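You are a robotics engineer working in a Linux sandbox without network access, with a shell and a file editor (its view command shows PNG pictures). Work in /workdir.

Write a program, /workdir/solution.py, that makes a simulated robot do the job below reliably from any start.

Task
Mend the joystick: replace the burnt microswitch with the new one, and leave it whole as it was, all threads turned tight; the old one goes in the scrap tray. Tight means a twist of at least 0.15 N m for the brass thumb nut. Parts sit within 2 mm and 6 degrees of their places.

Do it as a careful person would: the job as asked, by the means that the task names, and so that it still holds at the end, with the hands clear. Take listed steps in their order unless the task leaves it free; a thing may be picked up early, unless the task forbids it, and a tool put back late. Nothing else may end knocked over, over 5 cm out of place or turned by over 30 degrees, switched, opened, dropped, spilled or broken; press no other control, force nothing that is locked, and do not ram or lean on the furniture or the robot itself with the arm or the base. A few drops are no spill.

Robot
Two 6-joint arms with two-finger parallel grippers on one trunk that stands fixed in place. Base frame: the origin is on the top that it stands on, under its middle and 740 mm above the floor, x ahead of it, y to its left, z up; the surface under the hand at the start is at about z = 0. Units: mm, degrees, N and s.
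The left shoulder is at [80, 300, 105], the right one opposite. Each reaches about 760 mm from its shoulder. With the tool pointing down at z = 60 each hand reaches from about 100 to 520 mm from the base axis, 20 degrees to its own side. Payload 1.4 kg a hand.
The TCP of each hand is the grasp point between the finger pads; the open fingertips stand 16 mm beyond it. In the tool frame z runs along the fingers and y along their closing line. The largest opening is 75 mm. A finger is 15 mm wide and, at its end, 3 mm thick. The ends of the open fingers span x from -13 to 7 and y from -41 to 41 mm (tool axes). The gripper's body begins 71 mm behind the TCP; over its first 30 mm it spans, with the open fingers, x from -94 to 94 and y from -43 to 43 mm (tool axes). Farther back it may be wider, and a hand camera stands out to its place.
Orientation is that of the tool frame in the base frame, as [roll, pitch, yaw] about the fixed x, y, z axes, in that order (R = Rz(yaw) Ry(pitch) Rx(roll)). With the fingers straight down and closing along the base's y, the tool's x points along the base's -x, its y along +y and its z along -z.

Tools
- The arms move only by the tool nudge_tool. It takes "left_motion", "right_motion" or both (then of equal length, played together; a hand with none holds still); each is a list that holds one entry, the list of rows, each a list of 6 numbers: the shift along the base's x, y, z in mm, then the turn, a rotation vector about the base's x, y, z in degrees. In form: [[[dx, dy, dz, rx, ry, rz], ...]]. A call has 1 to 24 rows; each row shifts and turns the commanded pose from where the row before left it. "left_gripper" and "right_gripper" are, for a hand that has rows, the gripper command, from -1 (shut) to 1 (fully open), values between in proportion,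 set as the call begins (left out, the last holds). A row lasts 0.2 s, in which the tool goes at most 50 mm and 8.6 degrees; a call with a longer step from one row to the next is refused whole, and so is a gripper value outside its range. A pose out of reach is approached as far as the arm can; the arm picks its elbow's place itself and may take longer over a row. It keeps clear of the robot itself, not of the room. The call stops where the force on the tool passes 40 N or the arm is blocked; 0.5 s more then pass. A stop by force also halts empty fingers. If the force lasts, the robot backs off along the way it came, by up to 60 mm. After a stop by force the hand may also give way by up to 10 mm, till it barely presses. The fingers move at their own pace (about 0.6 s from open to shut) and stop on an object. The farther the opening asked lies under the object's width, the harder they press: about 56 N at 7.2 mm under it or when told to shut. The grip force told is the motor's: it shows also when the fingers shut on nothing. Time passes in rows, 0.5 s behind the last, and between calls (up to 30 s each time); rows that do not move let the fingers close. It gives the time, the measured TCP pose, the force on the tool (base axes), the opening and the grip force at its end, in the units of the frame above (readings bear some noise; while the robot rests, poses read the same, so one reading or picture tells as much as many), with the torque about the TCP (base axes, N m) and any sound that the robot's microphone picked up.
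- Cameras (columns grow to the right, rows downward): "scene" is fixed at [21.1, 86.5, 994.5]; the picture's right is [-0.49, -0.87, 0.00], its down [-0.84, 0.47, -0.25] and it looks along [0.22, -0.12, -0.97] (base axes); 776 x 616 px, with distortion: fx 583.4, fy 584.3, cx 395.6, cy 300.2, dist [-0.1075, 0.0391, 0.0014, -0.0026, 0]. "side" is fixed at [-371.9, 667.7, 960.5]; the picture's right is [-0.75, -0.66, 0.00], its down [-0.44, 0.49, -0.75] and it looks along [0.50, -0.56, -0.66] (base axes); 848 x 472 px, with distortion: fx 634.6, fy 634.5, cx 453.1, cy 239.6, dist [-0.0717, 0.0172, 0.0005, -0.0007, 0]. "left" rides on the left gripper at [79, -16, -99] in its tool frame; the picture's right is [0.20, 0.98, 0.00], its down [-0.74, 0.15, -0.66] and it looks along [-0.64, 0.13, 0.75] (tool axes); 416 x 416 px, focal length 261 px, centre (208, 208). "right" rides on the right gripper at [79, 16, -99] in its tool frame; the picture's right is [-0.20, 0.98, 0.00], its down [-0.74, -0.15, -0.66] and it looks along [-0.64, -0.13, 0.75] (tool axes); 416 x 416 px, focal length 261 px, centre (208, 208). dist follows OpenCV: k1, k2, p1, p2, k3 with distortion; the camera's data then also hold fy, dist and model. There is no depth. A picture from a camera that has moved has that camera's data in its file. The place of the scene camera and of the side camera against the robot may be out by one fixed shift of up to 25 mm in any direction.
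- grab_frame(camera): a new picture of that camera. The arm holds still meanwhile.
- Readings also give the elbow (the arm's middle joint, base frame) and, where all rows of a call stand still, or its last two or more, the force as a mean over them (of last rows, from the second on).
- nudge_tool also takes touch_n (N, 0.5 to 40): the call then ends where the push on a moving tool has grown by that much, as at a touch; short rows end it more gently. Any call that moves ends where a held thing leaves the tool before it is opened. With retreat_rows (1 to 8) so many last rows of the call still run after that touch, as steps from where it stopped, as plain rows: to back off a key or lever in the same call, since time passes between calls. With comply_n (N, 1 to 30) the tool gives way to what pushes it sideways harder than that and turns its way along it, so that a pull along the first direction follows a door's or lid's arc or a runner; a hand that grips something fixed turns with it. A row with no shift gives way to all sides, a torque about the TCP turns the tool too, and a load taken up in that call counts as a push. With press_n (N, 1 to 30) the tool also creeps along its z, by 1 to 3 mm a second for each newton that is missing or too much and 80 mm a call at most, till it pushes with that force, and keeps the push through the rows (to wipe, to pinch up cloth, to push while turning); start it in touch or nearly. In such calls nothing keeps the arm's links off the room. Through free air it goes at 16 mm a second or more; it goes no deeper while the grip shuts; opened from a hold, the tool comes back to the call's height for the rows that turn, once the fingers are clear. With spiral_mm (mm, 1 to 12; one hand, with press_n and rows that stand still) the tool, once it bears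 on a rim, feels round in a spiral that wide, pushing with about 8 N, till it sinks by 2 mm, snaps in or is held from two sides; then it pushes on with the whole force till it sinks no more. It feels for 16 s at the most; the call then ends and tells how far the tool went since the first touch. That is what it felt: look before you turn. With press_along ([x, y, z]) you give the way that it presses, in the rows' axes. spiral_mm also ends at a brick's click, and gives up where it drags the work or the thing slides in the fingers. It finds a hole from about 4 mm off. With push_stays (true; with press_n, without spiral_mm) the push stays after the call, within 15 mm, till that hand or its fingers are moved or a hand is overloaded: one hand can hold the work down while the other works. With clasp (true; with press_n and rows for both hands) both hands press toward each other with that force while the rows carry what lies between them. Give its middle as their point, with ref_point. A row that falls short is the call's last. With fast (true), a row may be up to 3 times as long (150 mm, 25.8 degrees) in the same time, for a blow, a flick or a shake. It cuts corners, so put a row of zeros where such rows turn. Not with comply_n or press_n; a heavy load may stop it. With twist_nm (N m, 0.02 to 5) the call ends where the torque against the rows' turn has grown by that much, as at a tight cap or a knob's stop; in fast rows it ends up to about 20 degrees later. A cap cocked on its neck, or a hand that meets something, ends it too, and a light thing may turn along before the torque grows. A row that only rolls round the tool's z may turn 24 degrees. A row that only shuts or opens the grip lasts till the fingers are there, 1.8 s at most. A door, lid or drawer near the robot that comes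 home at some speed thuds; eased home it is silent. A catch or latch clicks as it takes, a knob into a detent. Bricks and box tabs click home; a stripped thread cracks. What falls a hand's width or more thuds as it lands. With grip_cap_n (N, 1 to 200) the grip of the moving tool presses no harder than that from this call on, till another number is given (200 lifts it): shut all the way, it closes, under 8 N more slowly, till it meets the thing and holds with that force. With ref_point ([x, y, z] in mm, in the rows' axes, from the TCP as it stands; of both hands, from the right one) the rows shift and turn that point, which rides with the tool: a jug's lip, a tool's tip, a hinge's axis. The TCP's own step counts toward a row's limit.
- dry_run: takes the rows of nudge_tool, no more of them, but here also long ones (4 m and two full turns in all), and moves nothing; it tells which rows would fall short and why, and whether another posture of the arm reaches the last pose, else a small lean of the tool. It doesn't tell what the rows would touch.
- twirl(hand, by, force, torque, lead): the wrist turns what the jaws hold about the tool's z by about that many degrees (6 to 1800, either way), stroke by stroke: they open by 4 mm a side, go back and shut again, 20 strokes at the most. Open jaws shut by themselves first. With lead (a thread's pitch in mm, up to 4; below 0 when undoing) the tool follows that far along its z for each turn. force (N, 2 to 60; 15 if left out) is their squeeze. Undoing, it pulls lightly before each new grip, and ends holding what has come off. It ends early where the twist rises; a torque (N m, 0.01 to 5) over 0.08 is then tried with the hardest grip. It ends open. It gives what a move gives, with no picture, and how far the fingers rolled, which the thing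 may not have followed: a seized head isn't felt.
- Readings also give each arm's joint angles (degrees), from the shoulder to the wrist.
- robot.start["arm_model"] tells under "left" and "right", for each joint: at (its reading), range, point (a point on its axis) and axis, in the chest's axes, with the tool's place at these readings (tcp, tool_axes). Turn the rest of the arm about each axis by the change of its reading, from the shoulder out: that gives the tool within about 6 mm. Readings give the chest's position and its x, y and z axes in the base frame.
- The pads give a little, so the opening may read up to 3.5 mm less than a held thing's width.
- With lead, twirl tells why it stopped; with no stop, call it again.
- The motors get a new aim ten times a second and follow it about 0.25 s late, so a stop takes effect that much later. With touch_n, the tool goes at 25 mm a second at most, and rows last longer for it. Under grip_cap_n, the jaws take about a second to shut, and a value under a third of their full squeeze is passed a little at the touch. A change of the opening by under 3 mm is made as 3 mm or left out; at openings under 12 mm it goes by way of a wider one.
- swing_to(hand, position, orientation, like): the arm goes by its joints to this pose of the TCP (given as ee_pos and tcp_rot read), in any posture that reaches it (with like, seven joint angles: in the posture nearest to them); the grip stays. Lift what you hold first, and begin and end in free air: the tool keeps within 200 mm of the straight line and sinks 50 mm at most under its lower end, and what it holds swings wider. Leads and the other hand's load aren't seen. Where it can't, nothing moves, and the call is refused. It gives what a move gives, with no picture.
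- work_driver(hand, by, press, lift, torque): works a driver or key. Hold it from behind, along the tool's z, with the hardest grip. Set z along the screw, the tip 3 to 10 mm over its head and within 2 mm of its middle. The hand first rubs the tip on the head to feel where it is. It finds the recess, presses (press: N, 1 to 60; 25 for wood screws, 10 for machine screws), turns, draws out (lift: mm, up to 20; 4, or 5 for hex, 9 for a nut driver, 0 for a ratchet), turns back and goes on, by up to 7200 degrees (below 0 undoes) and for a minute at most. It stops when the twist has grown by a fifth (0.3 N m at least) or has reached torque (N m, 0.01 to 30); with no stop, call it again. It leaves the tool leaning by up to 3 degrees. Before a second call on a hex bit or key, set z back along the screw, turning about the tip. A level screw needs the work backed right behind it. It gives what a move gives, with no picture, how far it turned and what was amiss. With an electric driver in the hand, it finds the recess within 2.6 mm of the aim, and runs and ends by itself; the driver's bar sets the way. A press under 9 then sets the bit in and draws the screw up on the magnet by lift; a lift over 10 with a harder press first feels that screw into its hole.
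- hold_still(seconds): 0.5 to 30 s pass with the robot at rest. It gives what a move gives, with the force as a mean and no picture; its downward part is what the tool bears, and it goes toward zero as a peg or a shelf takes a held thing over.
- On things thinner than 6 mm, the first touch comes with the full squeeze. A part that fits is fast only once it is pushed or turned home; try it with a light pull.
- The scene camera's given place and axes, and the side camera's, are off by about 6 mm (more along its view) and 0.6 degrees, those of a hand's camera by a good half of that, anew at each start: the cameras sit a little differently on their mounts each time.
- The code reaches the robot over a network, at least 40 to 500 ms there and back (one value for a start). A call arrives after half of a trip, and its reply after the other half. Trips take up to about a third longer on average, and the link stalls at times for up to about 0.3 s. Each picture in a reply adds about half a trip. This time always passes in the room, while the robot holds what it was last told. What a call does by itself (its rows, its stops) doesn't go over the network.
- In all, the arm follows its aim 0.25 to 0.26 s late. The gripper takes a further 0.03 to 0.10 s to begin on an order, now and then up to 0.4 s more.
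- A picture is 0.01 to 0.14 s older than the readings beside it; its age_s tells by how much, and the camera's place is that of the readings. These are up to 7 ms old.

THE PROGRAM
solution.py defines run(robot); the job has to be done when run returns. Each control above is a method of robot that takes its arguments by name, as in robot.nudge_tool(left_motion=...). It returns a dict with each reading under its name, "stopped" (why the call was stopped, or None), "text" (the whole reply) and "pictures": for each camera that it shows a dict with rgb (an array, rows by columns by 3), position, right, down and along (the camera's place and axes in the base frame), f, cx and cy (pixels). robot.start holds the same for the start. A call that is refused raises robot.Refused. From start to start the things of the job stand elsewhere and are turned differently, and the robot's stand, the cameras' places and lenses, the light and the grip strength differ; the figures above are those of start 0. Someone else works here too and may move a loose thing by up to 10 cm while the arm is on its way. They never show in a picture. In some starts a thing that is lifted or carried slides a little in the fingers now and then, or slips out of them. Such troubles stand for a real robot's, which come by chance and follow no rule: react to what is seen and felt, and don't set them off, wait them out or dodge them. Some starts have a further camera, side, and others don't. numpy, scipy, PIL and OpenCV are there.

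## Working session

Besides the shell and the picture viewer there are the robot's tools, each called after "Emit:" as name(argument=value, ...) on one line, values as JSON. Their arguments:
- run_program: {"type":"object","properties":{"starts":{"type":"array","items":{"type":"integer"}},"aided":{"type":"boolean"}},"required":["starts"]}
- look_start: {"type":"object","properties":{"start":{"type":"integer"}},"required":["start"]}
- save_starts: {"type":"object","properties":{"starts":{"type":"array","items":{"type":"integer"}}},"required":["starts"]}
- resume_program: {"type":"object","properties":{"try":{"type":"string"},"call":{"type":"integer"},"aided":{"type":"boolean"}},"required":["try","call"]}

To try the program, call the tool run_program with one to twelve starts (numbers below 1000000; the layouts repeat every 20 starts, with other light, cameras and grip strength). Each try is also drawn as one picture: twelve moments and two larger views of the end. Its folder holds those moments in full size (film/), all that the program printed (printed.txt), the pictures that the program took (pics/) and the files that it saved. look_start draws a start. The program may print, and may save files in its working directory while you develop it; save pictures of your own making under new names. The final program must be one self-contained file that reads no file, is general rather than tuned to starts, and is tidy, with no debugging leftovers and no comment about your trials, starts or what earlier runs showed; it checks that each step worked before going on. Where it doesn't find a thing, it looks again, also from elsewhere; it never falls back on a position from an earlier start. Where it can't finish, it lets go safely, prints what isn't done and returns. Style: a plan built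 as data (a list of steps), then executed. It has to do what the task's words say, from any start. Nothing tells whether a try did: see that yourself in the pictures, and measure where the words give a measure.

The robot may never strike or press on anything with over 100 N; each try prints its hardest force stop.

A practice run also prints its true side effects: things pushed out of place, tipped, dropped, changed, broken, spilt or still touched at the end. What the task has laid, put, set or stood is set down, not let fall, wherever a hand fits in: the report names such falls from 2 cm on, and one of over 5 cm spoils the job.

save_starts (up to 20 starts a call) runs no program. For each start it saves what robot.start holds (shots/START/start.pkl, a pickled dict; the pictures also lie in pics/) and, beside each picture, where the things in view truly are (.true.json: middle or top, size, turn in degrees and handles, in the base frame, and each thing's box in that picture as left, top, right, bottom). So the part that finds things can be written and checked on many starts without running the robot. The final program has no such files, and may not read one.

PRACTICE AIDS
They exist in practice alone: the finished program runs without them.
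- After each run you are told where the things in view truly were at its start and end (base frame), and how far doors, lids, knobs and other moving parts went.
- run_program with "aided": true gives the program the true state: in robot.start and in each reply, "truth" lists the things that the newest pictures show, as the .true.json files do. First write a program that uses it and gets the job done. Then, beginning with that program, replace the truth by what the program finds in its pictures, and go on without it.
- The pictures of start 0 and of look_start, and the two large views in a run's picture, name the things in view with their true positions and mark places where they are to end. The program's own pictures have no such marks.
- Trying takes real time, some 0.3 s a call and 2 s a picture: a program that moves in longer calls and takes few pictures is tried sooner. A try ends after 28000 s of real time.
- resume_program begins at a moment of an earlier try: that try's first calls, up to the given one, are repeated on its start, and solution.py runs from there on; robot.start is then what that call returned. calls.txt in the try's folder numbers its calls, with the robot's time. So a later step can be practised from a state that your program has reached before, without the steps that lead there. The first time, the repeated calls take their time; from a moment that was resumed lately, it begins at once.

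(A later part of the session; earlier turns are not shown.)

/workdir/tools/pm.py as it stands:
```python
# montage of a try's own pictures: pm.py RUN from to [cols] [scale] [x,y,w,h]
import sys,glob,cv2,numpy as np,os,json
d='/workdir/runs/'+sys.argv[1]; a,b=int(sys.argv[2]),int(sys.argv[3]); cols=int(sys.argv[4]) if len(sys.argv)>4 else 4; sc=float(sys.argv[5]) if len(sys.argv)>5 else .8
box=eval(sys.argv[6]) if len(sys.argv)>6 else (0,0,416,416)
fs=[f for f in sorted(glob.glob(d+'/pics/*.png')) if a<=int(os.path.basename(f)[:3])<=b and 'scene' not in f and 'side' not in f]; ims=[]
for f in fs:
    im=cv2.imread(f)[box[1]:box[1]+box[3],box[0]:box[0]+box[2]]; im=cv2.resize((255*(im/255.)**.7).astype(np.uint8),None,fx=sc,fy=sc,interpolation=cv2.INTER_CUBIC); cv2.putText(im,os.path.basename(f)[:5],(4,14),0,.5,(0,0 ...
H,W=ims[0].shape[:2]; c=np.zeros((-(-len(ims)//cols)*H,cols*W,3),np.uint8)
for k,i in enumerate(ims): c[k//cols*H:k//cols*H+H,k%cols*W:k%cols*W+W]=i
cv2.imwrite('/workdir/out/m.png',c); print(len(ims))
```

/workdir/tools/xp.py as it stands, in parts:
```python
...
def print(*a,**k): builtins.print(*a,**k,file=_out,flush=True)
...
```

View /workdir/out/m.png

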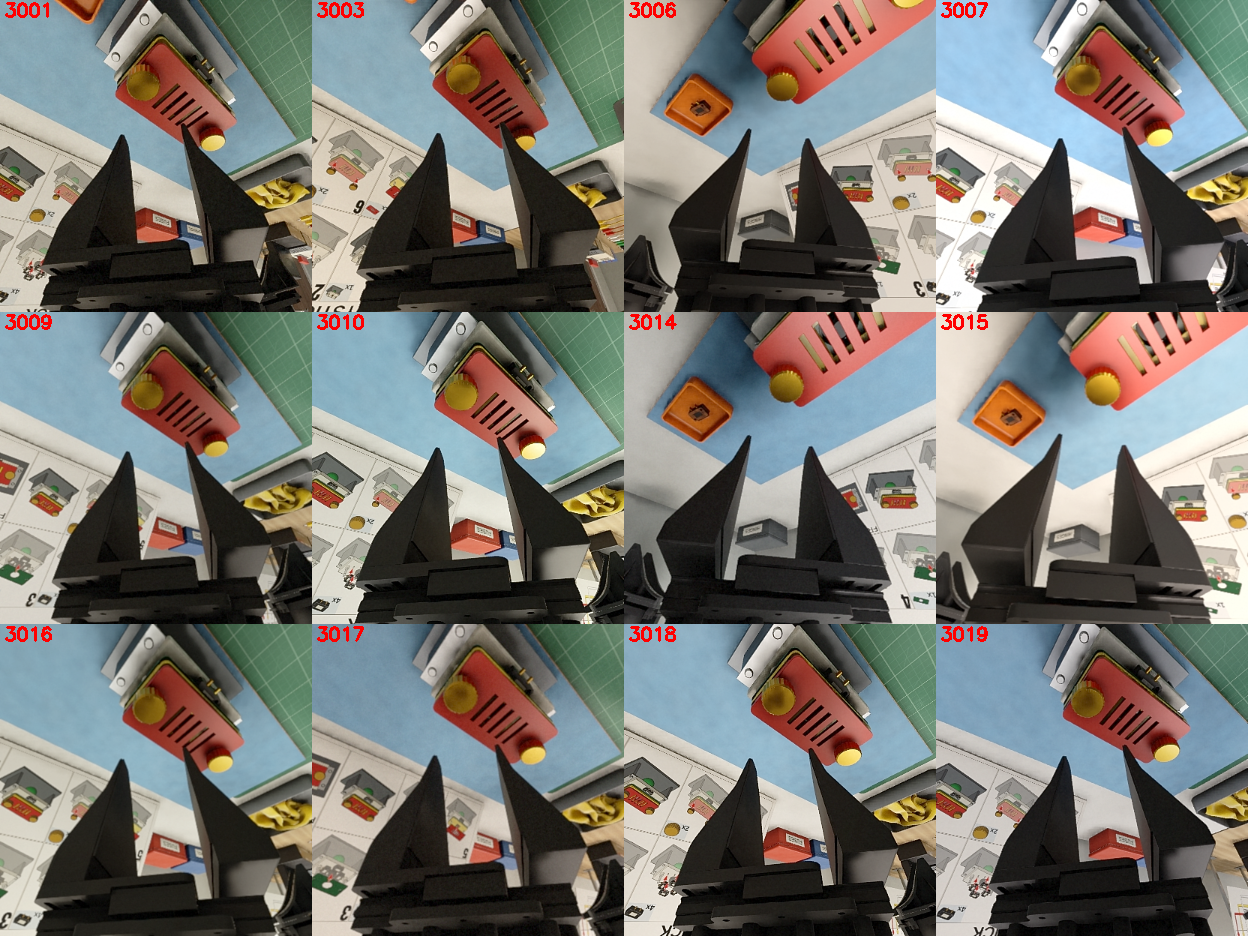

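Emit:
run_program(starts=[41020,52742,63384,74105,85568,96211,17932,28653,39741,40866,51987,62399])

```text
start 41020: the program ran to its end; ended at 855 s after 421 calls; force stops 0; side effects: none; picture: runs/032_start41020/film.png
truly, at the start (base frame, mm): microswitch middle [195.0, 153.0, 15.0], turned 58.0 degrees; microswitch middle [248.0, -36.0, 93.0], turned -180.0 degrees; microswitch middle [248.0, 16.0, 93.0], turned 0.0 degrees; link board middle [248.0, -10.0, 101.0], turned -90.0 degrees; gate plate middle [248.0, -10.0, 109.0], turned -90.0 degrees; dust guard middle [248.0, -10.0, 118.0], turned -90.0 degrees; brass thumb nut middle [248.0, 35.0, 128.0], turned -90.0 degrees; brass thumb nut middle [248.0, -55.0, 128.0], turned -90.0 degrees; burnt microswitch middle [222.0, -10.0, 93.0], turned 90.0 degrees; scrap tray top [240.0, -225.0, 14.0], turned -90.0 degrees; duster middle [299.0, 435.0, 23.0], its own corners [[287.0, 523.0, 25.0], [280.0, 437.0, 5.0], [260.0, 379.0, 10.0], [378.0, 436.0, 6.0]], 19% lying open; scrap tray middle [240.0, -225.0, 21.0], turned -90.0 degrees; rag tub middle [290.0, 435.0, 20.0], turned -90.0 degrees; joystick leaflet middle [581.0, -85.0, 133.0], turned -87.0 degrees; fuses case middle [667.0, 342.0, 32.0], turned -92.0 degrees; joystick kit board middle [320.0, -10.0, 5.0], turned -90.0 degrees
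truly, at the end (base frame, mm): microswitch middle [222.0, -9.0, 93.0], turned 90.0 degrees; microswitch middle [248.0, -35.0, 93.0], turned 180.0 degrees; microswitch middle [248.0, 16.0, 93.0], turned 0.0 degrees; link board middle [249.0, -9.0, 101.0], turned -90.0 degrees; gate plate middle [249.0, -9.0, 109.0], turned -90.0 degrees; dust guard middle [248.0, -9.0, 118.0], turned -90.0 degrees; brass thumb nut middle [248.0, 35.0, 128.0], turned 91.0 degrees; brass thumb nut middle [248.0, -55.0, 128.0], turned 108.0 degrees; burnt microswitch middle [242.0, -225.0, 19.0], turned 90.0 degrees; scrap tray top [240.0, -225.0, 14.0], turned -90.0 degrees; duster middle [299.0, 435.0, 23.0], its own corners [[287.0, 523.0, 25.0], [280.0, 437.0, 5.0], [260.0, 379.0, 10.0], [378.0, 436.0, 6.0]], 19% lying open; rag tub middle [290.0, 435.0, 20.0], turned -90.0 degrees; scrap tray middle [240.0, -225.0, 21.0], turned -90.0 degrees; springs case middle [660.0, 510.0, 32.0], turned -87.0 degrees; fuses case middle [667.0, 342.0, 32.0], turned -92.0 degrees; hinges case middle [657.0, -515.0, 32.0], turned -95.0 degrees
The burnt switch does not show clearly in the hand.
The joystick is mended.

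start 52742: the program ran to its end; ended at 1348 s after 934 calls; force stops 0; side effects: none; picture: runs/032_start52742/film.png
truly, at the start (base frame, mm): microswitch middle [83.0, 101.0, 5.0], turned -78.0 degrees; link board middle [248.0, 90.0, 101.0], turned -90.0 degrees; gate plate middle [248.0, 90.0, 109.0], turned -90.0 degrees; dust guard middle [248.0, 90.0, 118.0], turned -90.0 degrees; brass thumb nut middle [248.0, 135.0, 128.0], turned -90.0 degrees; brass thumb nut middle [248.0, 45.0, 128.0], turned -90.0 degrees; burnt microswitch middle [222.0, 90.0, 93.0], turned 90.0 degrees; scrap tray top [240.0, -125.0, 14.0], turned -90.0 degrees; joystick kit board middle [320.0, 90.0, 5.0], turned -90.0 degrees; scrap tray middle [240.0, -125.0, 21.0], turned -90.0 degrees; arcade joystick middle [248.0, 90.0, 70.0], turned -90.0 degrees; duster middle [299.0, 535.0, 23.0], its own corners [[287.0, 623.0, 25.0], [280.0, 537.0, 5.0], [260.0, 479.0, 10.0], [378.0, 536.0, 6.0]], 19% lying open; rag tub middle [290.0, 535.0, 20.0], turned -90.0 degrees; hinges case middle [657.0, -415.0, 32.0], turned -95.0 degrees; fuses case middle [667.0, 442.0, 32.0], turned -92.0 degrees; joystick leaflet middle [580.0, 27.0, 133.0], turned -92.0 degrees
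truly, at the end (base frame, mm): microswitch middle [222.0, 90.0, 93.0], turned 90.0 degrees; link board middle [248.0, 91.0, 101.0], turned -90.0 degrees; gate plate middle [249.0, 90.0, 109.0], turned -90.0 degrees; dust guard middle [248.0, 91.0, 118.0], turned -90.0 degrees; brass thumb nut middle [248.0, 135.0, 128.0], turned -94.0 degrees; brass thumb nut middle [248.0, 45.0, 128.0], turned 126.0 degrees; burnt microswitch middle [241.0, -127.0, 19.0], turned 75.0 degrees; scrap tray top [240.0, -125.0, 14.0], turned -90.0 degrees; duster middle [299.0, 535.0, 23.0], its own corners [[287.0, 623.0, 25.0], [280.0, 537.0, 5.0], [260.0, 479.0, 10.0], [378.0, 536.0, 6.0]], 19% lying open; rag tub middle [290.0, 535.0, 20.0], turned -90.0 degrees; scrap tray middle [240.0, -125.0, 21.0], turned -90.0 degrees; arcade joystick middle [248.0, 90.0, 70.0], turned -90.0 degrees; hinges case middle [657.0, -415.0, 32.0], turned -95.0 degrees; joystick kit board middle [320.0, 90.0, 5.0], turned -90.0 degrees; fuses case middle [667.0, 442.0, 32.0], turned -92.0 degrees; springs case middle [660.0, 610.0, 32.0], turned -87.0 degrees
The joystick is mended.

start 63384: the program ran to its end; ended at 1079 s after 521 calls; force stops 0; side effects: none; picture: runs/032_start63384/film.png
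truly, at the start (base frame, mm): microswitch middle [89.0, 101.0, 5.0], turned -129.0 degrees; link board middle [248.0, 90.0, 101.0], turned -90.0 degrees; gate plate middle [248.0, 90.0, 109.0], turned -90.0 degrees; dust guard middle [248.0, 90.0, 118.0], turned -90.0 degrees; brass thumb nut middle [248.0, 135.0, 128.0], turned -90.0 degrees; brass thumb nut middle [248.0, 45.0, 128.0], turned -90.0 degrees; burnt microswitch middle [222.0, 90.0, 93.0], turned 90.0 degrees; scrap tray top [240.0, -125.0, 14.0], turned -90.0 degrees; joystick kit board middle [320.0, 90.0, 5.0], turned -90.0 degrees; scrap tray middle [240.0, -125.0, 21.0], turned -90.0 degrees; arcade joystick middle [248.0, 90.0, 70.0], turned -90.0 degrees; duster middle [299.0, 535.0, 23.0], its own corners [[287.0, 623.0, 25.0], [280.0, 537.0, 5.0], [260.0, 479.0, 10.0], [378.0, 536.0, 6.0]], 19% lying open; rag tub middle [290.0, 535.0, 20.0], turned -90.0 degrees; hinges case middle [657.0, -415.0, 32.0], turned -95.0 degrees; joystick leaflet middle [613.0, 76.0, 133.0], turned -90.0 degrees; fuses case middle [667.0, 442.0, 32.0], turned -92.0 degrees
truly, at the end (base frame, mm): microswitch middle [221.0, 91.0, 93.0], turned 89.0 degrees; link board middle [247.0, 90.0, 101.0], turned -90.0 degrees; gate plate middle [247.0, 90.0, 109.0], turned 89.0 degrees; dust guard middle [247.0, 91.0, 118.0], turned -90.0 degrees; brass thumb nut middle [248.0, 135.0, 128.0], turned 127.0 degrees; brass thumb nut middle [247.0, 45.0, 128.0], turned 111.0 degrees; burnt microswitch middle [241.0, -125.0, 19.0], turned 75.0 degrees; scrap tray top [240.0, -125.0, 14.0], turned -90.0 degrees; duster middle [299.0, 535.0, 23.0], its own corners [[287.0, 623.0, 25.0], [280.0, 537.0, 5.0], [260.0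, 479.0, 10.0], [378.0, 536.0, 6.0]], 19% lying open; rag tub middle [290.0, 535.0, 20.0], turned -90.0 degrees; scrap tray middle [240.0, -125.0, 21.0], turned -90.0 degrees; arcade joystick middle [248.0, 90.0, 70.0], turned -90.0 degrees; joystick kit board middle [320.0, 90.0, 5.0], turned -90.0 degrees; hinges case middle [657.0, -415.0, 32.0], turned -95.0 degrees; fuses case middle [667.0, 442.0, 32.0], turned -92.0 degrees; springs case middle [660.0, 610.0, 32.0], turned -87.0 degrees
Trouble: the gate plate slipped out of the fingers.
The joystick is mended.

start 74105: the program ran to its end; ended at 809 s after 395 calls; force stops 0; side effects: none; picture: runs/032_start74105/film.png
truly, at the start (base frame, mm): microswitch middle [250.0, 203.0, 15.0], turned -46.0 degrees; microswitch middle [248.0, 64.0, 93.0], turned -180.0 degrees; microswitch middle [248.0, 116.0, 93.0], turned 0.0 degrees; link board middle [248.0, 90.0, 101.0], turned -90.0 degrees; gate plate middle [248.0, 90.0, 109.0], turned -90.0 degrees; dust guard middle [248.0, 90.0, 118.0], turned -90.0 degrees; brass thumb nut middle [248.0, 135.0, 128.0], turned -90.0 degrees; brass thumb nut middle [248.0, 45.0, 128.0], turned -90.0 degrees; burnt microswitch middle [222.0, 90.0, 93.0], turned 90.0 degrees; scrap tray top [240.0, -125.0, 14.0], turned -90.0 degrees; joystick kit board middle [320.0, 90.0, 5.0], turned -90.0 degrees; scrap tray middle [240.0, -125.0, 21.0], turned -90.0 degrees; arcade joystick middle [248.0, 90.0, 70.0], turned -90.0 degrees; duster middle [299.0, 535.0, 23.0], its own corners [[287.0, 623.0, 25.0], [280.0, 537.0, 5.0], [260.0, 479.0, 10.0], [378.0, 536.0, 6.0]], 19% lying open; rag tub middle [290.0, 535.0, 20.0], turned -90.0 degrees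; hinges case middle [657.0, -415.0, 32.0], turned -95.0 degrees
truly, at the end (base frame, mm): microswitch middle [221.0, 90.0, 93.0], turned 90.0 degrees; microswitch middle [247.0, 64.0, 93.0], turned 180.0 degrees; microswitch middle [247.0, 116.0, 93.0], turned 0.0 degrees; link board middle [247.0, 90.0, 101.0], turned -90.0 degrees; gate plate middle [247.0, 90.0, 109.0], turned -91.0 degrees; dust guard middle [247.0, 89.0, 118.0], turned -91.0 degrees; brass thumb nut middle [248.0, 135.0, 128.0], turned -96.0 degrees; brass thumb nut middle [247.0, 45.0, 128.0], turned 54.0 degrees; burnt microswitch middle [240.0, -126.0, 19.0], turned 75.0 degrees; scrap tray top [240.0, -125.0, 14.0], turned -90.0 degrees; duster middle [299.0, 535.0, 23.0], its own corners [[287.0, 623.0, 25.0], [280.0, 537.0, 5.0], [260.0, 479.0, 10.0], [378.0, 536.0, 6.0]], 19% lying open; rag tub middle [290.0, 535.0, 20.0], turned -90.0 degrees; scrap tray middle [240.0, -125.0, 21.0], turned -90.0 degrees; arcade joystick middle [247.0, 90.0, 70.0], turned -90.0 degrees; hinges case middle [657.0, -415.0, 32.0], turned -95.0 degrees; joystick kit board middle [320.0, 90.0, 5.0], turned -90.0 degrees
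The joystick is mended.

start 85568: the program ran to its end; ended at 1001 s after 512 calls; force stops 0; side effects: none; picture: runs/032_start85568/film.png
truly, at the start (base frame, mm): microswitch middle [111.0, 51.0, 5.0], turned -58.0 degrees; microswitch middle [248.0, -34.0, 93.0], turned 0.0 degrees; link board middle [248.0, -60.0, 101.0], turned -90.0 degrees; gate plate middle [248.0, -60.0, 109.0], turned -90.0 degrees; dust guard middle [248.0, -60.0, 118.0], turned -90.0 degrees; brass thumb nut middle [248.0, -15.0, 128.0], turned -90.0 degrees; brass thumb nut middle [248.0, -105.0, 128.0], turned -90.0 degrees; burnt microswitch middle [222.0, -60.0, 93.0], turned 90.0 degrees; scrap tray top [240.0, -275.0, 14.0], turned -90.0 degrees; duster middle [299.0, 385.0, 23.0], its own corners [[287.0, 473.0, 25.0], [280.0, 387.0, 5.0], [260.0, 329.0, 10.0], [378.0, 386.0, 6.0]], 19% lying open; rag tub middle [290.0, 385.0, 20.0], turned -90.0 degrees; scrap tray middle [240.0, -275.0, 21.0], turned -90.0 degrees; joystick kit board middle [320.0, -60.0, 5.0], turned -90.0 degrees; fuses case middle [667.0, 292.0, 32.0], turned -92.0 degrees; arcade joystick middle [248.0, -60.0, 70.0], turned -90.0 degrees; joystick leaflet middle [587.0, -50.0, 133.0], turned -88.0 degrees
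truly, at the end (base frame, mm): microswitch middle [222.0, -60.0, 93.0], turned 89.0 degrees; microswitch middle [249.0, -34.0, 93.0], turned 0.0 degrees; link board middle [248.0, -61.0, 101.0], turned -91.0 degrees; gate plate middle [248.0, -61.0, 109.0], turned -91.0 degrees; dust guard middle [248.0, -61.0, 118.0], turned -90.0 degrees; brass thumb nut middle [248.0, -15.0, 128.0], turned 82.0 degrees; brass thumb nut middle [248.0, -105.0, 128.0], turned 70.0 degrees; burnt microswitch middle [239.0, -277.0, 19.0], turned 59.0 degrees; scrap tray top [240.0, -275.0, 14.0], turned -90.0 degrees; duster middle [299.0, 385.0, 23.0], its own corners [[287.0, 473.0, 25.0], [280.0, 387.0, 5.0], [260.0, 329.0, 10.0], [378.0, 386.0, 6.0]], 19% lying open; rag tub middle [290.0, 385.0, 20.0], turned -90.0 degrees; scrap tray middle [240.0, -275.0, 21.0], turned -90.0 degrees; springs case middle [660.0, 460.0, 32.0], turned -87.0 degrees; arcade joystick middle [248.0, -60.0, 70.0], turned -90.0 degrees; joystick kit board middle [320.0, -60.0, 5.0], turned -90.0 degrees; fuses case middle [667.0, 292.0, 32.0], turned -92.0 degrees
Trouble: the left nut slipped out of the fingers.
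Trouble: the gate plate is not where it was.
Trouble: the gate plate does not go down on to its seat.
The joystick is mended.

start 96211: the program ran to its end; ended at 918 s after 437 calls; force stops 0; side effects: none; picture: runs/032_start96211/film.png
truly, at the start (base frame, mm): microswitch middle [61.0, 149.0, 5.0], turned 72.0 degrees; microswitch middle [248.0, 64.0, 93.0], turned -180.0 degrees; microswitch middle [248.0, 116.0, 93.0], turned 0.0 degrees; link board middle [248.0, 90.0, 101.0], turned -90.0 degrees; gate plate middle [248.0, 90.0, 109.0], turned -90.0 degrees; dust guard middle [248.0, 90.0, 118.0], turned -90.0 degrees; brass thumb nut middle [248.0, 135.0, 128.0], turned -90.0 degrees; brass thumb nut middle [248.0, 45.0, 128.0], turned -90.0 degrees; burnt microswitch middle [222.0, 90.0, 93.0], turned 90.0 degrees; scrap tray top [240.0, -125.0, 14.0], turned -90.0 degrees; joystick kit board middle [320.0, 90.0, 5.0], turned -90.0 degrees; scrap tray middle [240.0, -125.0, 21.0], turned -90.0 degrees; arcade joystick middle [248.0, 90.0, 70.0], turned -90.0 degrees; duster middle [299.0, 535.0, 23.0], its own corners [[287.0, 623.0, 25.0], [280.0, 537.0, 5.0], [260.0, 479.0, 10.0], [378.0, 536.0, 6.0]], 19% lying open; rag tub middle [290.0, 535.0, 20.0], turned -90.0 degrees; hinges case middle [657.0, -415.0, 32.0], turned -95.0 degrees
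truly, at the end (base frame, mm): microswitch middle [222.0, 90.0, 93.0], turned 91.0 degrees; microswitch middle [248.0, 64.0, 93.0], turned -179.0 degrees; microswitch middle [274.0, 91.0, 93.0], turned -89.0 degrees; microswitch middle [247.0, 116.0, 93.0], turned 1.0 degrees; link board middle [248.0, 90.0, 101.0], turned -89.0 degrees; gate plate middle [248.0, 90.0, 109.0], turned -88.0 degrees; dust guard middle [248.0, 91.0, 118.0], turned -88.0 degrees; brass thumb nut middle [247.0, 135.0, 128.0], turned -96.0 degrees; brass thumb nut middle [249.0, 45.0, 128.0], turned 70.0 degrees; burnt microswitch middle [237.0, -125.0, 19.0], turned 75.0 degrees; scrap tray top [240.0, -125.0, 14.0], turned -90.0 degrees; duster middle [299.0, 535.0, 23.0], its own corners [[287.0, 623.0, 25.0], [280.0, 537.0, 5.0], [260.0, 479.0, 10.0], [378.0, 536.0, 6.0]], 19% lying open; rag tub middle [290.0, 535.0, 20.0], turned -90.0 degrees; scrap tray middle [240.0, -125.0, 21.0], turned -90.0 degrees; arcade joystick middle [248.0, 90.0, 70.0], turned -89.0 degrees; joystick kit board middle [320.0, 90.0, 5.0], turned -90.0 degrees
The burnt switch does not show clearly in the hand.
The joystick is mended.

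start 17932: the program ran to its end; ended at 813 s after 414 calls; force stops 0; side effects: none; picture: runs/032_start17932/film.png
truly, at the start (base frame, mm): microswitch middle [75.0, 133.0, 5.0], turned 110.0 degrees; microswitch middle [224.0, 90.0, 93.0], turned -90.0 degrees; microswitch middle [198.0, 116.0, 93.0], turned 0.0 degrees; link board middle [198.0, 90.0, 101.0], turned -90.0 degrees; gate plate middle [198.0, 90.0, 109.0], turned -90.0 degrees; dust guard middle [198.0, 90.0, 118.0], turned -90.0 degrees; brass thumb nut middle [198.0, 135.0, 128.0], turned -90.0 degrees; brass thumb nut middle [198.0, 45.0, 128.0], turned -90.0 degrees; burnt microswitch middle [172.0, 90.0, 93.0], turned 90.0 degrees; scrap tray top [190.0, -125.0, 14.0], turned -90.0 degrees; hinges case middle [607.0, -415.0, 32.0], turned -95.0 degrees; joystick kit board middle [270.0, 90.0, 5.0], turned -90.0 degrees; fuses case middle [617.0, 442.0, 32.0], turned -92.0 degrees; joystick leaflet middle [565.0, 65.0, 133.0], turned -89.0 degrees; scrap tray middle [190.0, -125.0, 21.0], turned -90.0 degrees; arcade joystick middle [198.0, 90.0, 70.0], turned -90.0 degrees
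truly, at the end (base frame, mm): microswitch middle [172.0, 90.0, 93.0], turned 90.0 degrees; microswitch middle [198.0, 64.0, 93.0], turned 180.0 degrees; microswitch middle [224.0, 90.0, 93.0], turned -90.0 degrees; microswitch middle [198.0, 116.0, 93.0], turned 0.0 degrees; link board middle [198.0, 90.0, 101.0], turned -90.0 degrees; gate plate middle [198.0, 90.0, 109.0], turned -90.0 degrees; dust guard middle [197.0, 90.0, 118.0], turned -90.0 degrees; brass thumb nut middle [198.0, 135.0, 128.0], turned 65.0 degrees; brass thumb nut middle [198.0, 45.0, 128.0], turned 120.0 degrees; burnt microswitch middle [192.0, -126.0, 19.0], turned 76.0 degrees; scrap tray top [190.0, -125.0, 14.0], turned -90.0 degrees; duster middle [249.0, 535.0, 23.0], its own corners [[237.0, 623.0, 25.0], [230.0, 537.0, 5.0], [210.0, 479.0, 10.0], [328.0, 536.0, 6.0]], 19% lying open; rag tub middle [240.0, 535.0, 20.0], turned -90.0 degrees; hinges case middle [607.0, -415.0, 32.0], turned -95.0 degrees; fuses case middle [617.0, 442.0, 32.0], turned -92.0 degrees; scrap tray middle [190.0, -125.0, 21.0], turned -90.0 degrees
The joystick is mended.

start 28653: the program ran to its end; ended at 938 s after 410 calls; force stops 0; side effects: none; picture: runs/032_start28653/film.png
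truly, at the start (base frame, mm): microswitch middle [115.0, -152.0, 5.0], turned -144.0 degrees; link board middle [248.0, -110.0, 101.0], turned -90.0 degrees; gate plate middle [248.0, -110.0, 109.0], turned -90.0 degrees; dust guard middle [248.0, -110.0, 118.0], turned -90.0 degrees; brass thumb nut middle [248.0, -65.0, 128.0], turned -90.0 degrees; brass thumb nut middle [248.0, -155.0, 128.0], turned -90.0 degrees; burnt microswitch middle [222.0, -110.0, 93.0], turned 90.0 degrees; scrap tray top [240.0, -325.0, 14.0], turned -90.0 degrees; duster middle [299.0, 335.0, 23.0], its own corners [[287.0, 423.0, 25.0], [280.0, 337.0, 5.0], [260.0, 279.0, 10.0], [378.0, 336.0, 6.0]], 19% lying open; rag tub middle [290.0, 335.0, 20.0], turned -90.0 degrees; scrap tray middle [240.0, -325.0, 21.0], turned -90.0 degrees; joystick kit board middle [320.0, -110.0, 5.0], turned -90.0 degrees; arcade joystick middle [248.0, -110.0, 70.0], turned -90.0 degrees; joystick leaflet middle [597.0, -92.0, 133.0], turned -96.0 degrees; fuses case middle [667.0, 242.0, 32.0], turned -92.0 degrees; springs case middle [660.0, 410.0, 32.0], turned -87.0 degrees
truly, at the end (base frame, mm): microswitch middle [222.0, -110.0, 93.0], turned 89.0 degrees; microswitch middle [248.0, -136.0, 93.0], turned 179.0 degrees; microswitch middle [274.0, -111.0, 93.0], turned -90.0 degrees; microswitch middle [248.0, -85.0, 93.0], turned 0.0 degrees; link board middle [248.0, -110.0, 101.0], turned -90.0 degrees; gate plate middle [248.0, -110.0, 109.0], turned -90.0 degrees; dust guard middle [247.0, -110.0, 118.0], turned -90.0 degrees; brass thumb nut middle [248.0, -65.0, 128.0], turned 132.0 degrees; brass thumb nut middle [248.0, -155.0, 128.0], turned -101.0 degrees; burnt microswitch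 middle [242.0, -327.0, 19.0], turned 120.0 degrees; scrap tray top [240.0, -325.0, 14.0], turned -90.0 degrees; duster middle [299.0, 335.0, 23.0], its own corners [[287.0, 423.0, 25.0], [280.0, 337.0, 5.0], [260.0, 279.0, 10.0], [378.0, 336.0, 6.0]], 19% lying open; rag tub middle [290.0, 335.0, 20.0], turned -90.0 degrees; scrap tray middle [240.0, -325.0, 21.0], turned -90.0 degrees; arcade joystick middle [248.0, -110.0, 70.0], turned -90.0 degrees; joystick kit board middle [320.0, -110.0, 5.0], turned -90.0 degrees
The burnt switch does not show clearly in the hand.
The joystick is mended.

start 39741: the program ran to its end; ended at 904 s after 433 calls; force stops 0; side effects: none; picture: runs/032_start39741/film.png
truly, at the start (base frame, mm): microswitch middle [83.0, 51.0, 5.0], turned 141.0 degrees; microswitch middle [198.0, -34.0, 93.0], turned 0.0 degrees; link board middle [198.0, -60.0, 101.0], turned -90.0 degrees; gate plate middle [198.0, -60.0, 109.0], turned -90.0 degrees; dust guard middle [198.0, -60.0, 118.0], turned -90.0 degrees; brass thumb nut middle [198.0, -15.0, 128.0], turned -90.0 degrees; brass thumb nut middle [198.0, -105.0, 128.0], turned -90.0 degrees; burnt microswitch middle [172.0, -60.0, 93.0], turned 90.0 degrees; scrap tray top [188.0, -186.0, 14.0], turned 4.0 degrees; duster middle [249.0, 385.0, 23.0], its own corners [[237.0, 473.0, 25.0], [230.0, 387.0, 5.0], [210.0, 329.0, 10.0], [328.0, 386.0, 6.0]], 19% lying open; rag tub middle [240.0, 385.0, 20.0], turned -90.0 degrees; fuses case middle [617.0, 292.0, 32.0], turned -92.0 degrees; scrap tray middle [188.0, -186.0, 21.0], turned 4.0 degrees; joystick leaflet middle [564.0, -85.0, 133.0], turned -90.0 degrees; springs case middle [610.0, 460.0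, 32.0], turned -87.0 degrees; joystick kit board middle [270.0, -60.0, 5.0], turned -90.0 degrees
truly, at the end (base frame, mm): microswitch middle [172.0, -60.0, 93.0], turned 91.0 degrees; microswitch middle [197.0, -86.0, 93.0], turned -180.0 degrees; microswitch middle [197.0, -34.0, 93.0], turned 0.0 degrees; link board middle [197.0, -60.0, 101.0], turned -90.0 degrees; gate plate middle [197.0, -60.0, 109.0], turned -90.0 degrees; dust guard middle [197.0, -60.0, 117.0], turned -90.0 degrees; brass thumb nut middle [198.0, -15.0, 128.0], turned 79.0 degrees; brass thumb nut middle [198.0, -105.0, 128.0], turned -67.0 degrees; burnt microswitch middle [188.0, -185.0, 19.0], turned 48.0 degrees; scrap tray top [188.0, -186.0, 14.0], turned 4.0 degrees; duster middle [249.0, 385.0, 23.0], its own corners [[237.0, 473.0, 25.0], [230.0, 387.0, 5.0], [210.0, 329.0, 10.0], [328.0, 386.0, 6.0]], 19% lying open; rag tub middle [240.0, 385.0, 20.0], turned -90.0 degrees; scrap tray middle [188.0, -186.0, 21.0], turned 4.0 degrees; springs case middle [610.0, 460.0, 32.0], turned -87.0 degrees; fuses case middle [617.0, 292.0, 32.0], turned -92.0 degrees; hinges case middle [607.0, -565.0, 32.0], turned -95.0 degrees
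Trouble: the new switch is not where it was.
The joystick is mended.

start 40866: the program ran to its end; ended at 878 s after 420 calls; force stops 0; side effects: none; picture: runs/032_start40866/film.png
truly, at the start (base frame, mm): microswitch middle [137.0, 99.0, 5.0], turned -165.0 degrees; link board middle [248.0, 90.0, 101.0], turned -90.0 degrees; gate plate middle [248.0, 90.0, 109.0], turned -90.0 degrees; dust guard middle [248.0, 90.0, 118.0], turned -90.0 degrees; brass thumb nut middle [248.0, 135.0, 128.0], turned -90.0 degrees; brass thumb nut middle [248.0, 45.0, 128.0], turned -90.0 degrees; burnt microswitch middle [222.0, 90.0, 93.0], turned 90.0 degrees; scrap tray top [240.0, -125.0, 14.0], turned -90.0 degrees; joystick kit board middle [320.0, 90.0, 5.0], turned -90.0 degrees; scrap tray middle [240.0, -125.0, 21.0], turned -90.0 degrees; arcade joystick middle [248.0, 90.0, 70.0], turned -90.0 degrees; duster middle [299.0, 535.0, 23.0], its own corners [[287.0, 623.0, 25.0], [280.0, 537.0, 5.0], [260.0, 479.0, 10.0], [378.0, 536.0, 6.0]], 19% lying open; rag tub middle [290.0, 535.0, 20.0], turned -90.0 degrees; hinges case middle [657.0, -415.0, 32.0], turned -95.0 degrees; fuses case middle [667.0, 442.0, 32.0], turned -92.0 degrees; joystick leaflet middle [586.0, 22.0, 133.0], turned -96.0 degrees
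truly, at the end (base frame, mm): microswitch middle [222.0, 90.0, 93.0], turned 89.0 degrees; microswitch middle [274.0, 90.0, 93.0], turned -90.0 degrees; link board middle [248.0, 90.0, 101.0], turned -90.0 degrees; gate plate middle [248.0, 90.0, 109.0], turned -90.0 degrees; dust guard middle [248.0, 90.0, 118.0], turned -91.0 degrees; brass thumb nut middle [248.0, 135.0, 128.0], turned -65.0 degrees; brass thumb nut middle [248.0, 45.0, 128.0], turned -106.0 degrees; burnt microswitch middle [241.0, -125.0, 19.0], turned 75.0 degrees; scrap tray top [240.0, -125.0, 14.0], turned -90.0 degrees; duster middle [299.0, 535.0, 23.0], its own corners [[287.0, 623.0, 25.0], [280.0, 537.0, 5.0], [260.0, 479.0, 10.0], [378.0, 536.0, 6.0]], 19% lying open; rag tub middle [290.0, 535.0, 20.0], turned -90.0 degrees; scrap tray middle [240.0, -125.0, 21.0], turned -90.0 degrees; arcade joystick middle [248.0, 90.0, 70.0], turned -90.0 degrees; joystick kit board middle [320.0, 90.0, 5.0], turned -90.0 degrees; hinges case middle [657.0, -415.0, 32.0], turned -95.0 degrees; fuses case middle [667.0, 442.0, 32.0], turned -92.0 degrees
Trouble: the link board is not where it was.
The joystick is mended.

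start 51987: the program ran to its end; ended at 831 s after 437 calls; force stops 0; side effects: none; picture: runs/032_start51987/film.png
truly, at the start (base frame, mm): microswitch middle [279.0, 169.0, 15.0], turned 33.0 degrees; microswitch middle [248.0, 16.0, 93.0], turned 0.0 degrees; link board middle [248.0, -10.0, 101.0], turned -90.0 degrees; gate plate middle [248.0, -10.0, 109.0], turned -90.0 degrees; dust guard middle [248.0, -10.0, 118.0], turned -90.0 degrees; brass thumb nut middle [248.0, 35.0, 128.0], turned -90.0 degrees; brass thumb nut middle [248.0, -55.0, 128.0], turned -90.0 degrees; burnt microswitch middle [222.0, -10.0, 93.0], turned 90.0 degrees; duster middle [299.0, 435.0, 23.0], its own corners [[287.0, 523.0, 25.0], [280.0, 437.0, 5.0], [260.0, 379.0, 10.0], [378.0, 436.0, 6.0]], 19% lying open; scrap tray middle [240.0, -225.0, 21.0], turned -90.0 degrees; rag tub middle [290.0, 435.0, 20.0], turned -90.0 degrees; fuses case middle [667.0, 342.0, 32.0], turned -92.0 degrees; joystick kit board middle [320.0, -10.0, 5.0], turned -90.0 degrees; joystick leaflet middle [614.0, -44.0, 133.0], turned -92.0 degrees; arcade joystick middle [248.0, -10.0, 70.0], turned -90.0 degrees; springs case middle [660.0, 510.0, 32.0], turned -87.0 degrees
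truly, at the end (base frame, mm): microswitch middle [223.0, -10.0, 93.0], turned 90.0 degrees; link board middle [249.0, -10.0, 101.0], turned -90.0 degrees; gate plate middle [249.0, -10.0, 109.0], turned -90.0 degrees; dust guard middle [249.0, -10.0, 118.0], turned -90.0 degrees; brass thumb nut middle [248.0, 35.0, 128.0], turned 86.0 degrees; brass thumb nut middle [248.0, -55.0, 128.0], turned 108.0 degrees; burnt microswitch middle [241.0, -224.0, 19.0], turned 90.0 degrees; scrap tray top [240.0, -225.0, 14.0], turned -90.0 degrees; duster middle [299.0, 435.0, 23.0], its own corners [[287.0, 523.0, 25.0], [280.0, 437.0, 5.0], [260.0, 379.0, 10.0], [378.0, 436.0, 6.0]], 19% lying open; rag tub middle [290.0, 435.0, 20.0], turned -90.0 degrees; scrap tray middle [240.0, -225.0, 21.0], turned -90.0 degrees; springs case middle [660.0, 510.0, 32.0], turned -87.0 degrees; fuses case middle [667.0, 342.0, 32.0], turned -92.0 degrees; hinges case middle [657.0, -515.0, 32.0], turned -95.0 degrees; arcade joystick middle [248.0, -10.0, 70.0], turned -90.0 degrees; joystick kit board middle [320.0, -10.0, 5.0], turned -90.0 degrees
The burnt switch does not show clearly in the hand.
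Trouble: the dust guard is not where it was.
The joystick is mended.

start 62399: the program ran to its end; ended at 732 s after 377 calls; force stops 0; side effects: none; picture: runs/032_start62399/film.png
truly, at the start (base frame, mm): microswitch middle [266.0, 129.0, 15.0], turned 174.0 degrees; microswitch middle [274.0, -60.0, 93.0], turned -90.0 degrees; link board middle [248.0, -60.0, 101.0], turned -90.0 degrees; gate plate middle [248.0, -60.0, 109.0], turned -90.0 degrees; dust guard middle [248.0, -60.0, 118.0], turned -90.0 degrees; brass thumb nut middle [248.0, -15.0, 128.0], turned -90.0 degrees; brass thumb nut middle [248.0, -105.0, 128.0], turned -90.0 degrees; burnt microswitch middle [222.0, -60.0, 93.0], turned 90.0 degrees; scrap tray top [240.0, -275.0, 14.0], turned -90.0 degrees; duster middle [299.0, 385.0, 23.0], its own corners [[287.0, 473.0, 25.0], [280.0, 387.0, 5.0], [260.0, 329.0, 10.0], [378.0, 386.0, 6.0]], 19% lying open; rag tub middle [290.0, 385.0, 20.0], turned -90.0 degrees; scrap tray middle [240.0, -275.0, 21.0], turned -90.0 degrees; joystick leaflet middle [601.0, -136.0, 133.0], turned -94.0 degrees; joystick kit board middle [320.0, -60.0, 5.0], turned -90.0 degrees; fuses case middle [667.0, 292.0, 32.0], turned -92.0 degrees; arcade joystick middle [248.0, -60.0, 70.0], turned -90.0 degrees
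truly, at the end (base frame, mm): microswitch middle [222.0, -60.0, 93.0], turned 90.0 degrees; microswitch middle [274.0, -60.0, 93.0], turned -90.0 degrees; link board middle [248.0, -60.0, 101.0], turned -90.0 degrees; gate plate middle [248.0, -60.0, 109.0], turned -90.0 degrees; dust guard middle [248.0, -60.0, 118.0], turned -90.0 degrees; brass thumb nut middle [248.0, -15.0, 128.0], turned 122.0 degrees; brass thumb nut middle [248.0, -105.0, 128.0], turned -95.0 degrees; burnt microswitch middle [240.0, -276.0, 19.0], turned 59.0 degrees; scrap tray top [240.0, -275.0, 14.0], turned -90.0 degrees; duster middle [299.0, 385.0, 23.0], its own corners [[287.0, 473.0, 25.0], [280.0, 387.0, 5.0], [260.0, 329.0, 10.0], [378.0, 386.0, 6.0]], 19% lying open; rag tub middle [290.0, 385.0, 20.0], turned -90.0 degrees; scrap tray middle [240.0, -275.0, 21.0], turned -90.0 degrees; springs case middle [660.0, 460.0, 32.0], turned -87.0 degrees; arcade joystick middle [248.0, -60.0, 70.0], turned -90.0 degrees; fuses case middle [667.0, 292.0, 32.0], turned -92.0 degrees; joystick kit board middle [320.0, -60.0, 5.0], turned -90.0 degrees
The joystick is mended.
```

```bash
cd /workdir; python3 - <<'P'
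L=[l.split() for l in open('runs/032_start52742/calls.txt') if l[0].isdigit()]
for k in range(0,len(L),60):
    seg=L[k:k+60]; print(seg[0][0],seg[0][1],''.join('n' if s[3]=='nudge_tool' else 'G' for s in seg))
P
ls runs/032_start52742/pics/*.png | wc -l; ls runs/032_start63384/pics/*.png | xargs -n1 basename | sed 's/.png//;s/_left/l/;s/_right/r/' | tr '\n' ' '
```

```text
1 0.2 GnGnGnnGnGnGnGnGnnGnGnGnnGnGnGnnnGnnGnGnGnnnGnnGnGnGnnGnGnGn
61 103.2 nnGnGnGnnnGnGnGnnnnnnnGnGnGnnnnnnnGnGnGnnnnnnnnnnnGnGnGnnnnn
121 218.7 nGnGnGnnnGnGnGnnnGnGnGnnGnGnGnnnGnGnGnnnnnnnGnGnGnnnnnnnGnGn
181 317.4 GnnnnnnnnnnnnnnGnGnGnnnnnnGnGnGnnGnGnGnnnGnGnGnnGnGnGnnnnGnG
241 405.9 nGnnGnGnGnnnnnnnGnGnGnnGnGnGnnnGnGnGnnGnGnGnnnGnGnGnnGnGnGnn
301 477.6 nnnnGnGnGnnGnGnGnnnGnGnGnnGnGnGnnnnGnGnGnnGnGnGnnnnnnnGnGnGn
361 553.7 nGnGnGnnGnGnGnnnGnGnGnnGnGnGnnnnnnGnGnGnnGnGnGnnGnGnGnnnnnnn
421 624.3 GnGnGnnGnGnGnnnGnGnGnnnGnGnGnnnGnGnGnnGnGnGnnGnGnGnnnnnnGnGn
481 696.2 GnnnGnGnGnnnGnGnGnnGnGnGnnnGnGnGnnGnGnGnnGnGnGnnGnGnGnnGnGnG
541 769.9 nnGnGnGnnnnnnnGnGnGnnGnGnGnnnGnGnGnnnGnGnGnnGnGnGnnGnGnGnnGn
601 843.7 GnGnnGnGnGnnGnGnGnnnnnnnnnGnGnGnnGnGnGnnnGnGnGnnGnGnGnnnnnnG
661 920.9 nGnGnnGnGnGnnGnGnGnnGnGnGnnnnnnGnGnGnnGnGnGnnnGnGnGnnGnGnGnn
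721 990.3 nnGnGnGnnGnGnGnnnnnnnnGnGnGnnnnnnnGnGnGnnnnnnnGnGnGnnnnnnnnn
781 1112.7 nGnGnGnnnGnGnGnnnGnGnGnnnGnGnGnnnnnnnnGnGnGnnnnnnnGnGnGnnnnn
841 1214.8 nnGnGnGnnnnnnnnnnGnGnGnnnGnGnGnnGnGnGnnnnnnnnnnGnGnGnnnGnGnG
901 1304.6 nnGnGnGnnnnnnnnnnnnnGnGnGnnGnGnGnn
320
000l 000r 000_scene 000_side 001l 003r 006l 007r 011l 014l 018r 022l 026r 030l 033l 036l 041l 051l 061l 074l 081l 085l 088l 092l 101l 110l 126l 132l 135l 138l 141l 143l 151l 153l 157l 160l 162l 169l 171l 174l 177l 180l 186l 188l 190l 194l 196l 201l 203l 205l 214l 220r 223r 225r 227r 230r 233r 236r 238r 240r 242r 244r 246r 269r 271r 274r 276r 278r 280r 282r 305r 307r 309r 332r 334r 340r 344l 347l 350l 352l 354l 356l 358l 365l 368l 371l 373l 376l 379l 381l 383l 385l 389l 392l 395l 403l 405l 407l 411l 413l 416l 418l 420l 422l 429l 431l 434l 436l 440l 442l 444l 446l 452l 454l 457l 460l 462l 471l 478l 486l 496l 499l 501l 505l 508l 517l 524l 532l 542l 546l 548l 558l 561l 571l 573l 
```

View /workdir/runs/032_start52742/film.png

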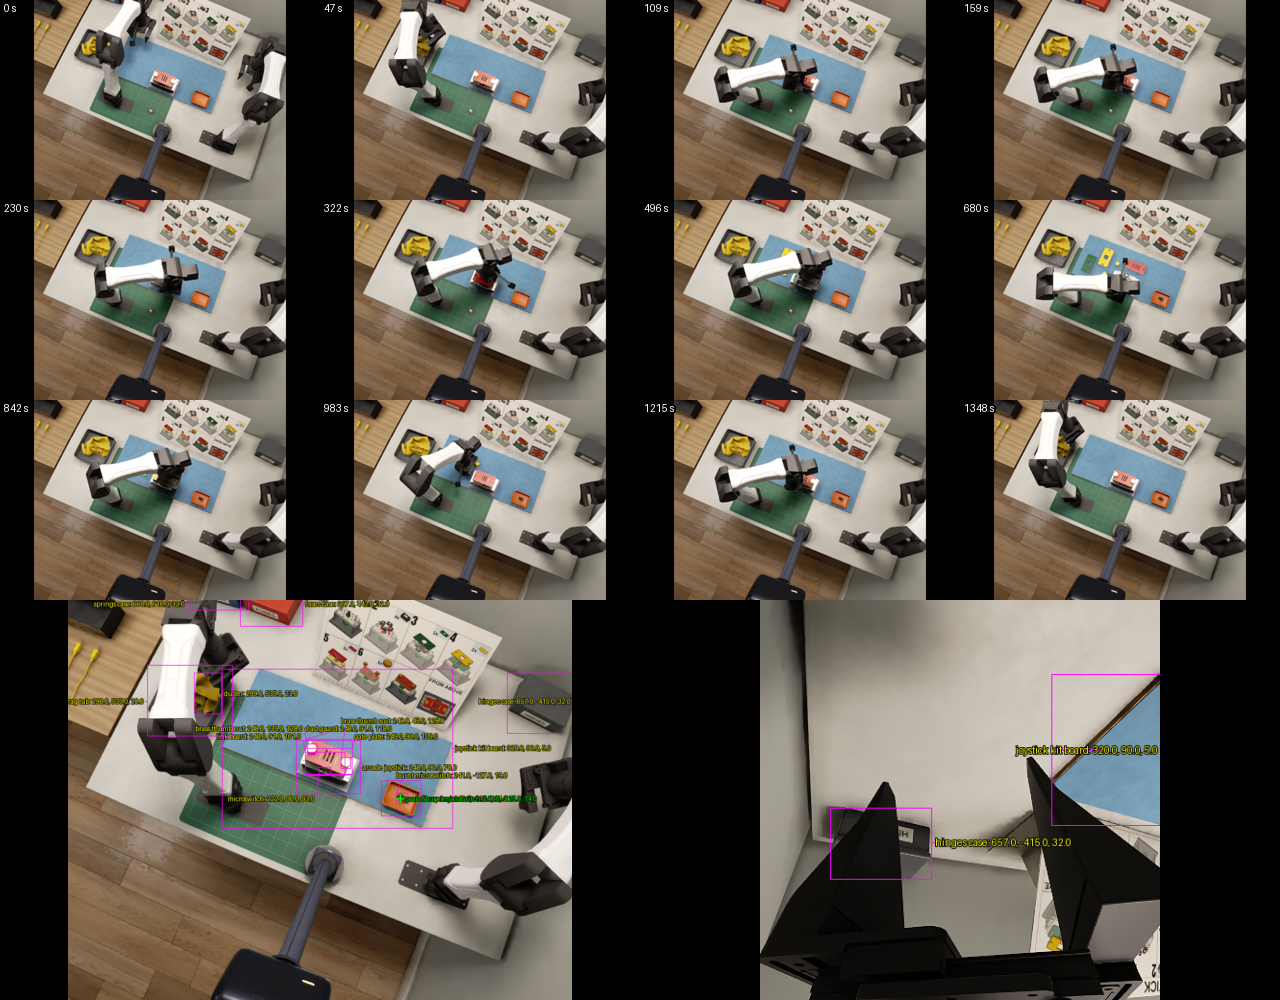

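```bash
cd /workdir; export OMP_NUM_THREADS=1; grep -n "read_pose" -B6 -A3 dev/c_vision.py | head -40; cat runs/032_start52742/pics/000_left.json; echo; cat runs/032_start63384/pics/000_left.json; echo; python3 - <<'P'
import json,glob,numpy as np
for d in sorted(glob.glob('runs/03[12]_*')):
    L=[l.split()[3] for l in open(d+'/calls.txt') if l[0].isdigit()]
    s=''.join('n' if x=='nudge_tool' else 'G' for x in L)
    print(d[5:],s.count('G'),end=' | ')
P
```

```text
18-
19-    def __init__(self, data):
20-        self.rgb = np.ascontiguousarray(data["rgb"] / 255.0, np.float32)
21-        self.f = data["f"]
22-        self.centre = np.array([data["cx"], data["cy"]]) - 0.5
23-        self.size = np.array(self.rgb.shape[1::-1])
24:        self.read_pose = np.eye(4)
25-        axes = np.array([data["right"], data["down"], data["along"]]).T
26:        self.read_pose[:3, :3] = Rotation.from_matrix(axes).as_matrix()
27:        self.read_pose[:3, 3] = data["position"]
28-
29-    def project(self, points):
30-        return points[..., :2] / np.maximum(points[..., 2:], 1.0) * self.f + self.centre
{"position": [323.0, 280.4, 210.6], "right": [-0.2005, 0.9796, -0.006], "down": [0.7462, 0.1568, 0.6471], "along": [0.6349, 0.1253, -0.7625], "f": 260.7, "cx": 208.0, "cy": 208.0, "age_s": 0.124}
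{"position": [320.3, 280.5, 214.7], "right": [-0.206, 0.9786, -0.0035], "down": [0.7447, 0.1591, 0.6482], "along": [0.6348, 0.1308, -0.7615], "f": 260.7, "cx": 208.0, "cy": 208.0, "age_s": 0.036}
031_start3001 112 | 031_start3003 104 | 031_start3006 116 | 031_start3007 94 | 031_start3009 101 | 031_start3010 108 | 031_start3014 113 | 031_start3015 108 | 031_start3016 112 | 031_start3017 100 | 031_start3018 112 | 031_start3019 105 | 032_start17932 107 | 032_start28653 106 | 032_start39741 114 | 032_start40866 109 | 032_start41020 103 | 032_start51987 112 | 032_start52742 316 | 032_start62399 98 | 032_start63384 131 | 032_start74105 99 | 032_start85568 148 | 032_start96211 113 | 
```

```bash
cd /workdir; export OMP_NUM_THREADS=1; python3 tools/pm.py 032_start63384 160 244 6 0.52
```

```text
27
```

View /workdir/out/m.png

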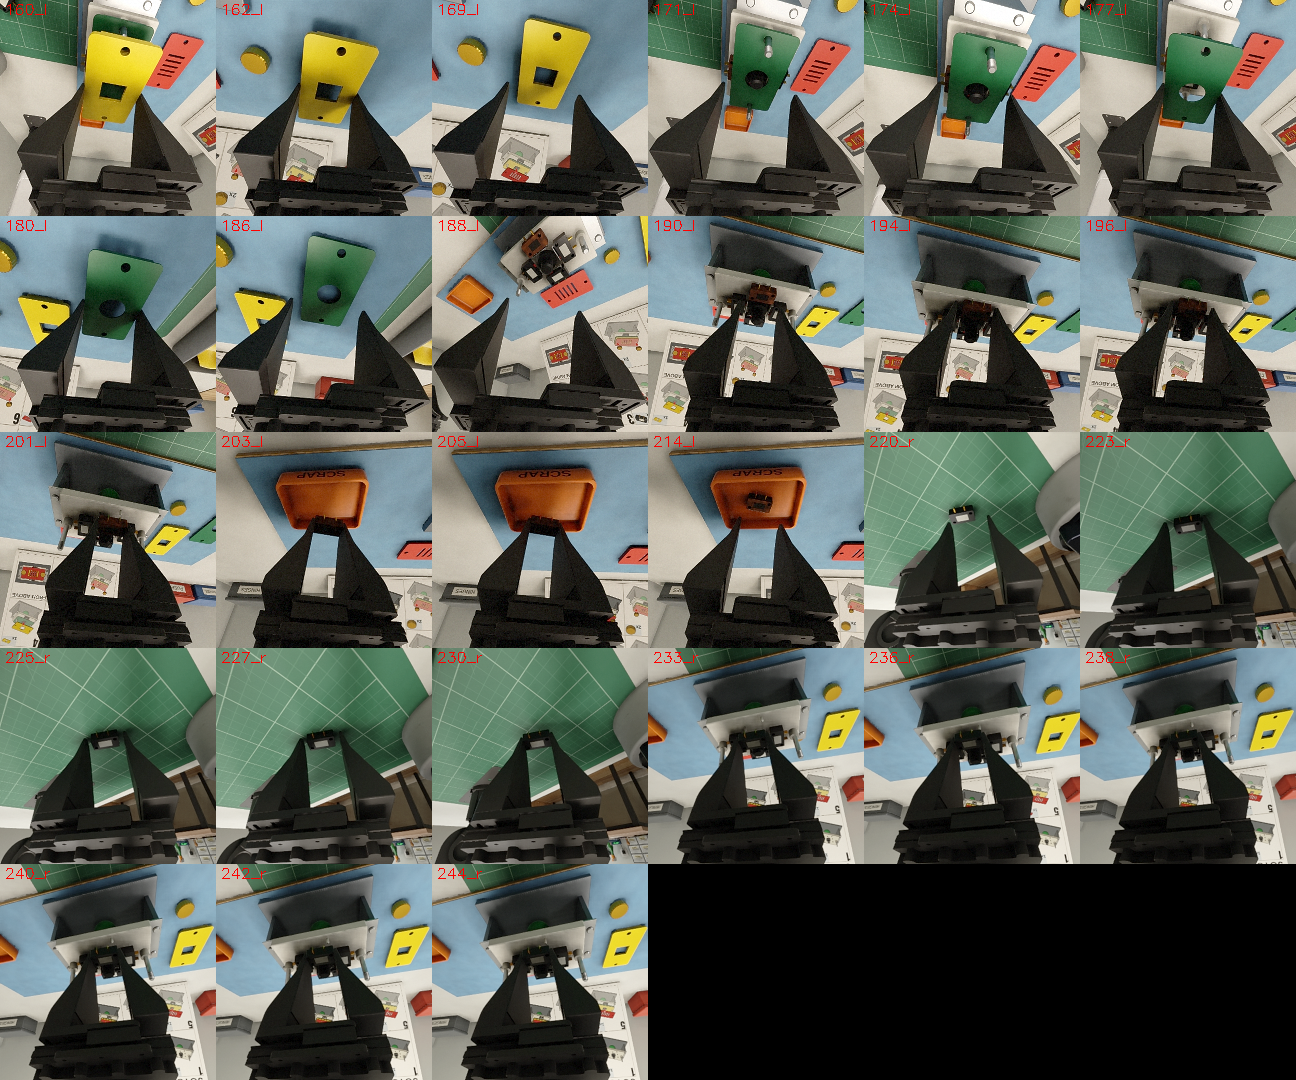

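```bash
cd /workdir; export OMP_NUM_THREADS=1; python3 tools/pm.py 032_start63384 305 420 6 0.5; sed -n 1,77p dev/a_geom.py | grep -n "def wrap" -A4; grep -n "def yaw_of" -A3 dev/a_geom.py
```

```text
33
68:def wrap(angle, period=360.0):
69-    return (angle + period / 2) % period - period / 2
70-
71-
72-def unit(v):
60:def yaw_of(T):
61-    return np.degrees(np.arctan2(T[1, 0], T[0, 0]))
62-
63-
```

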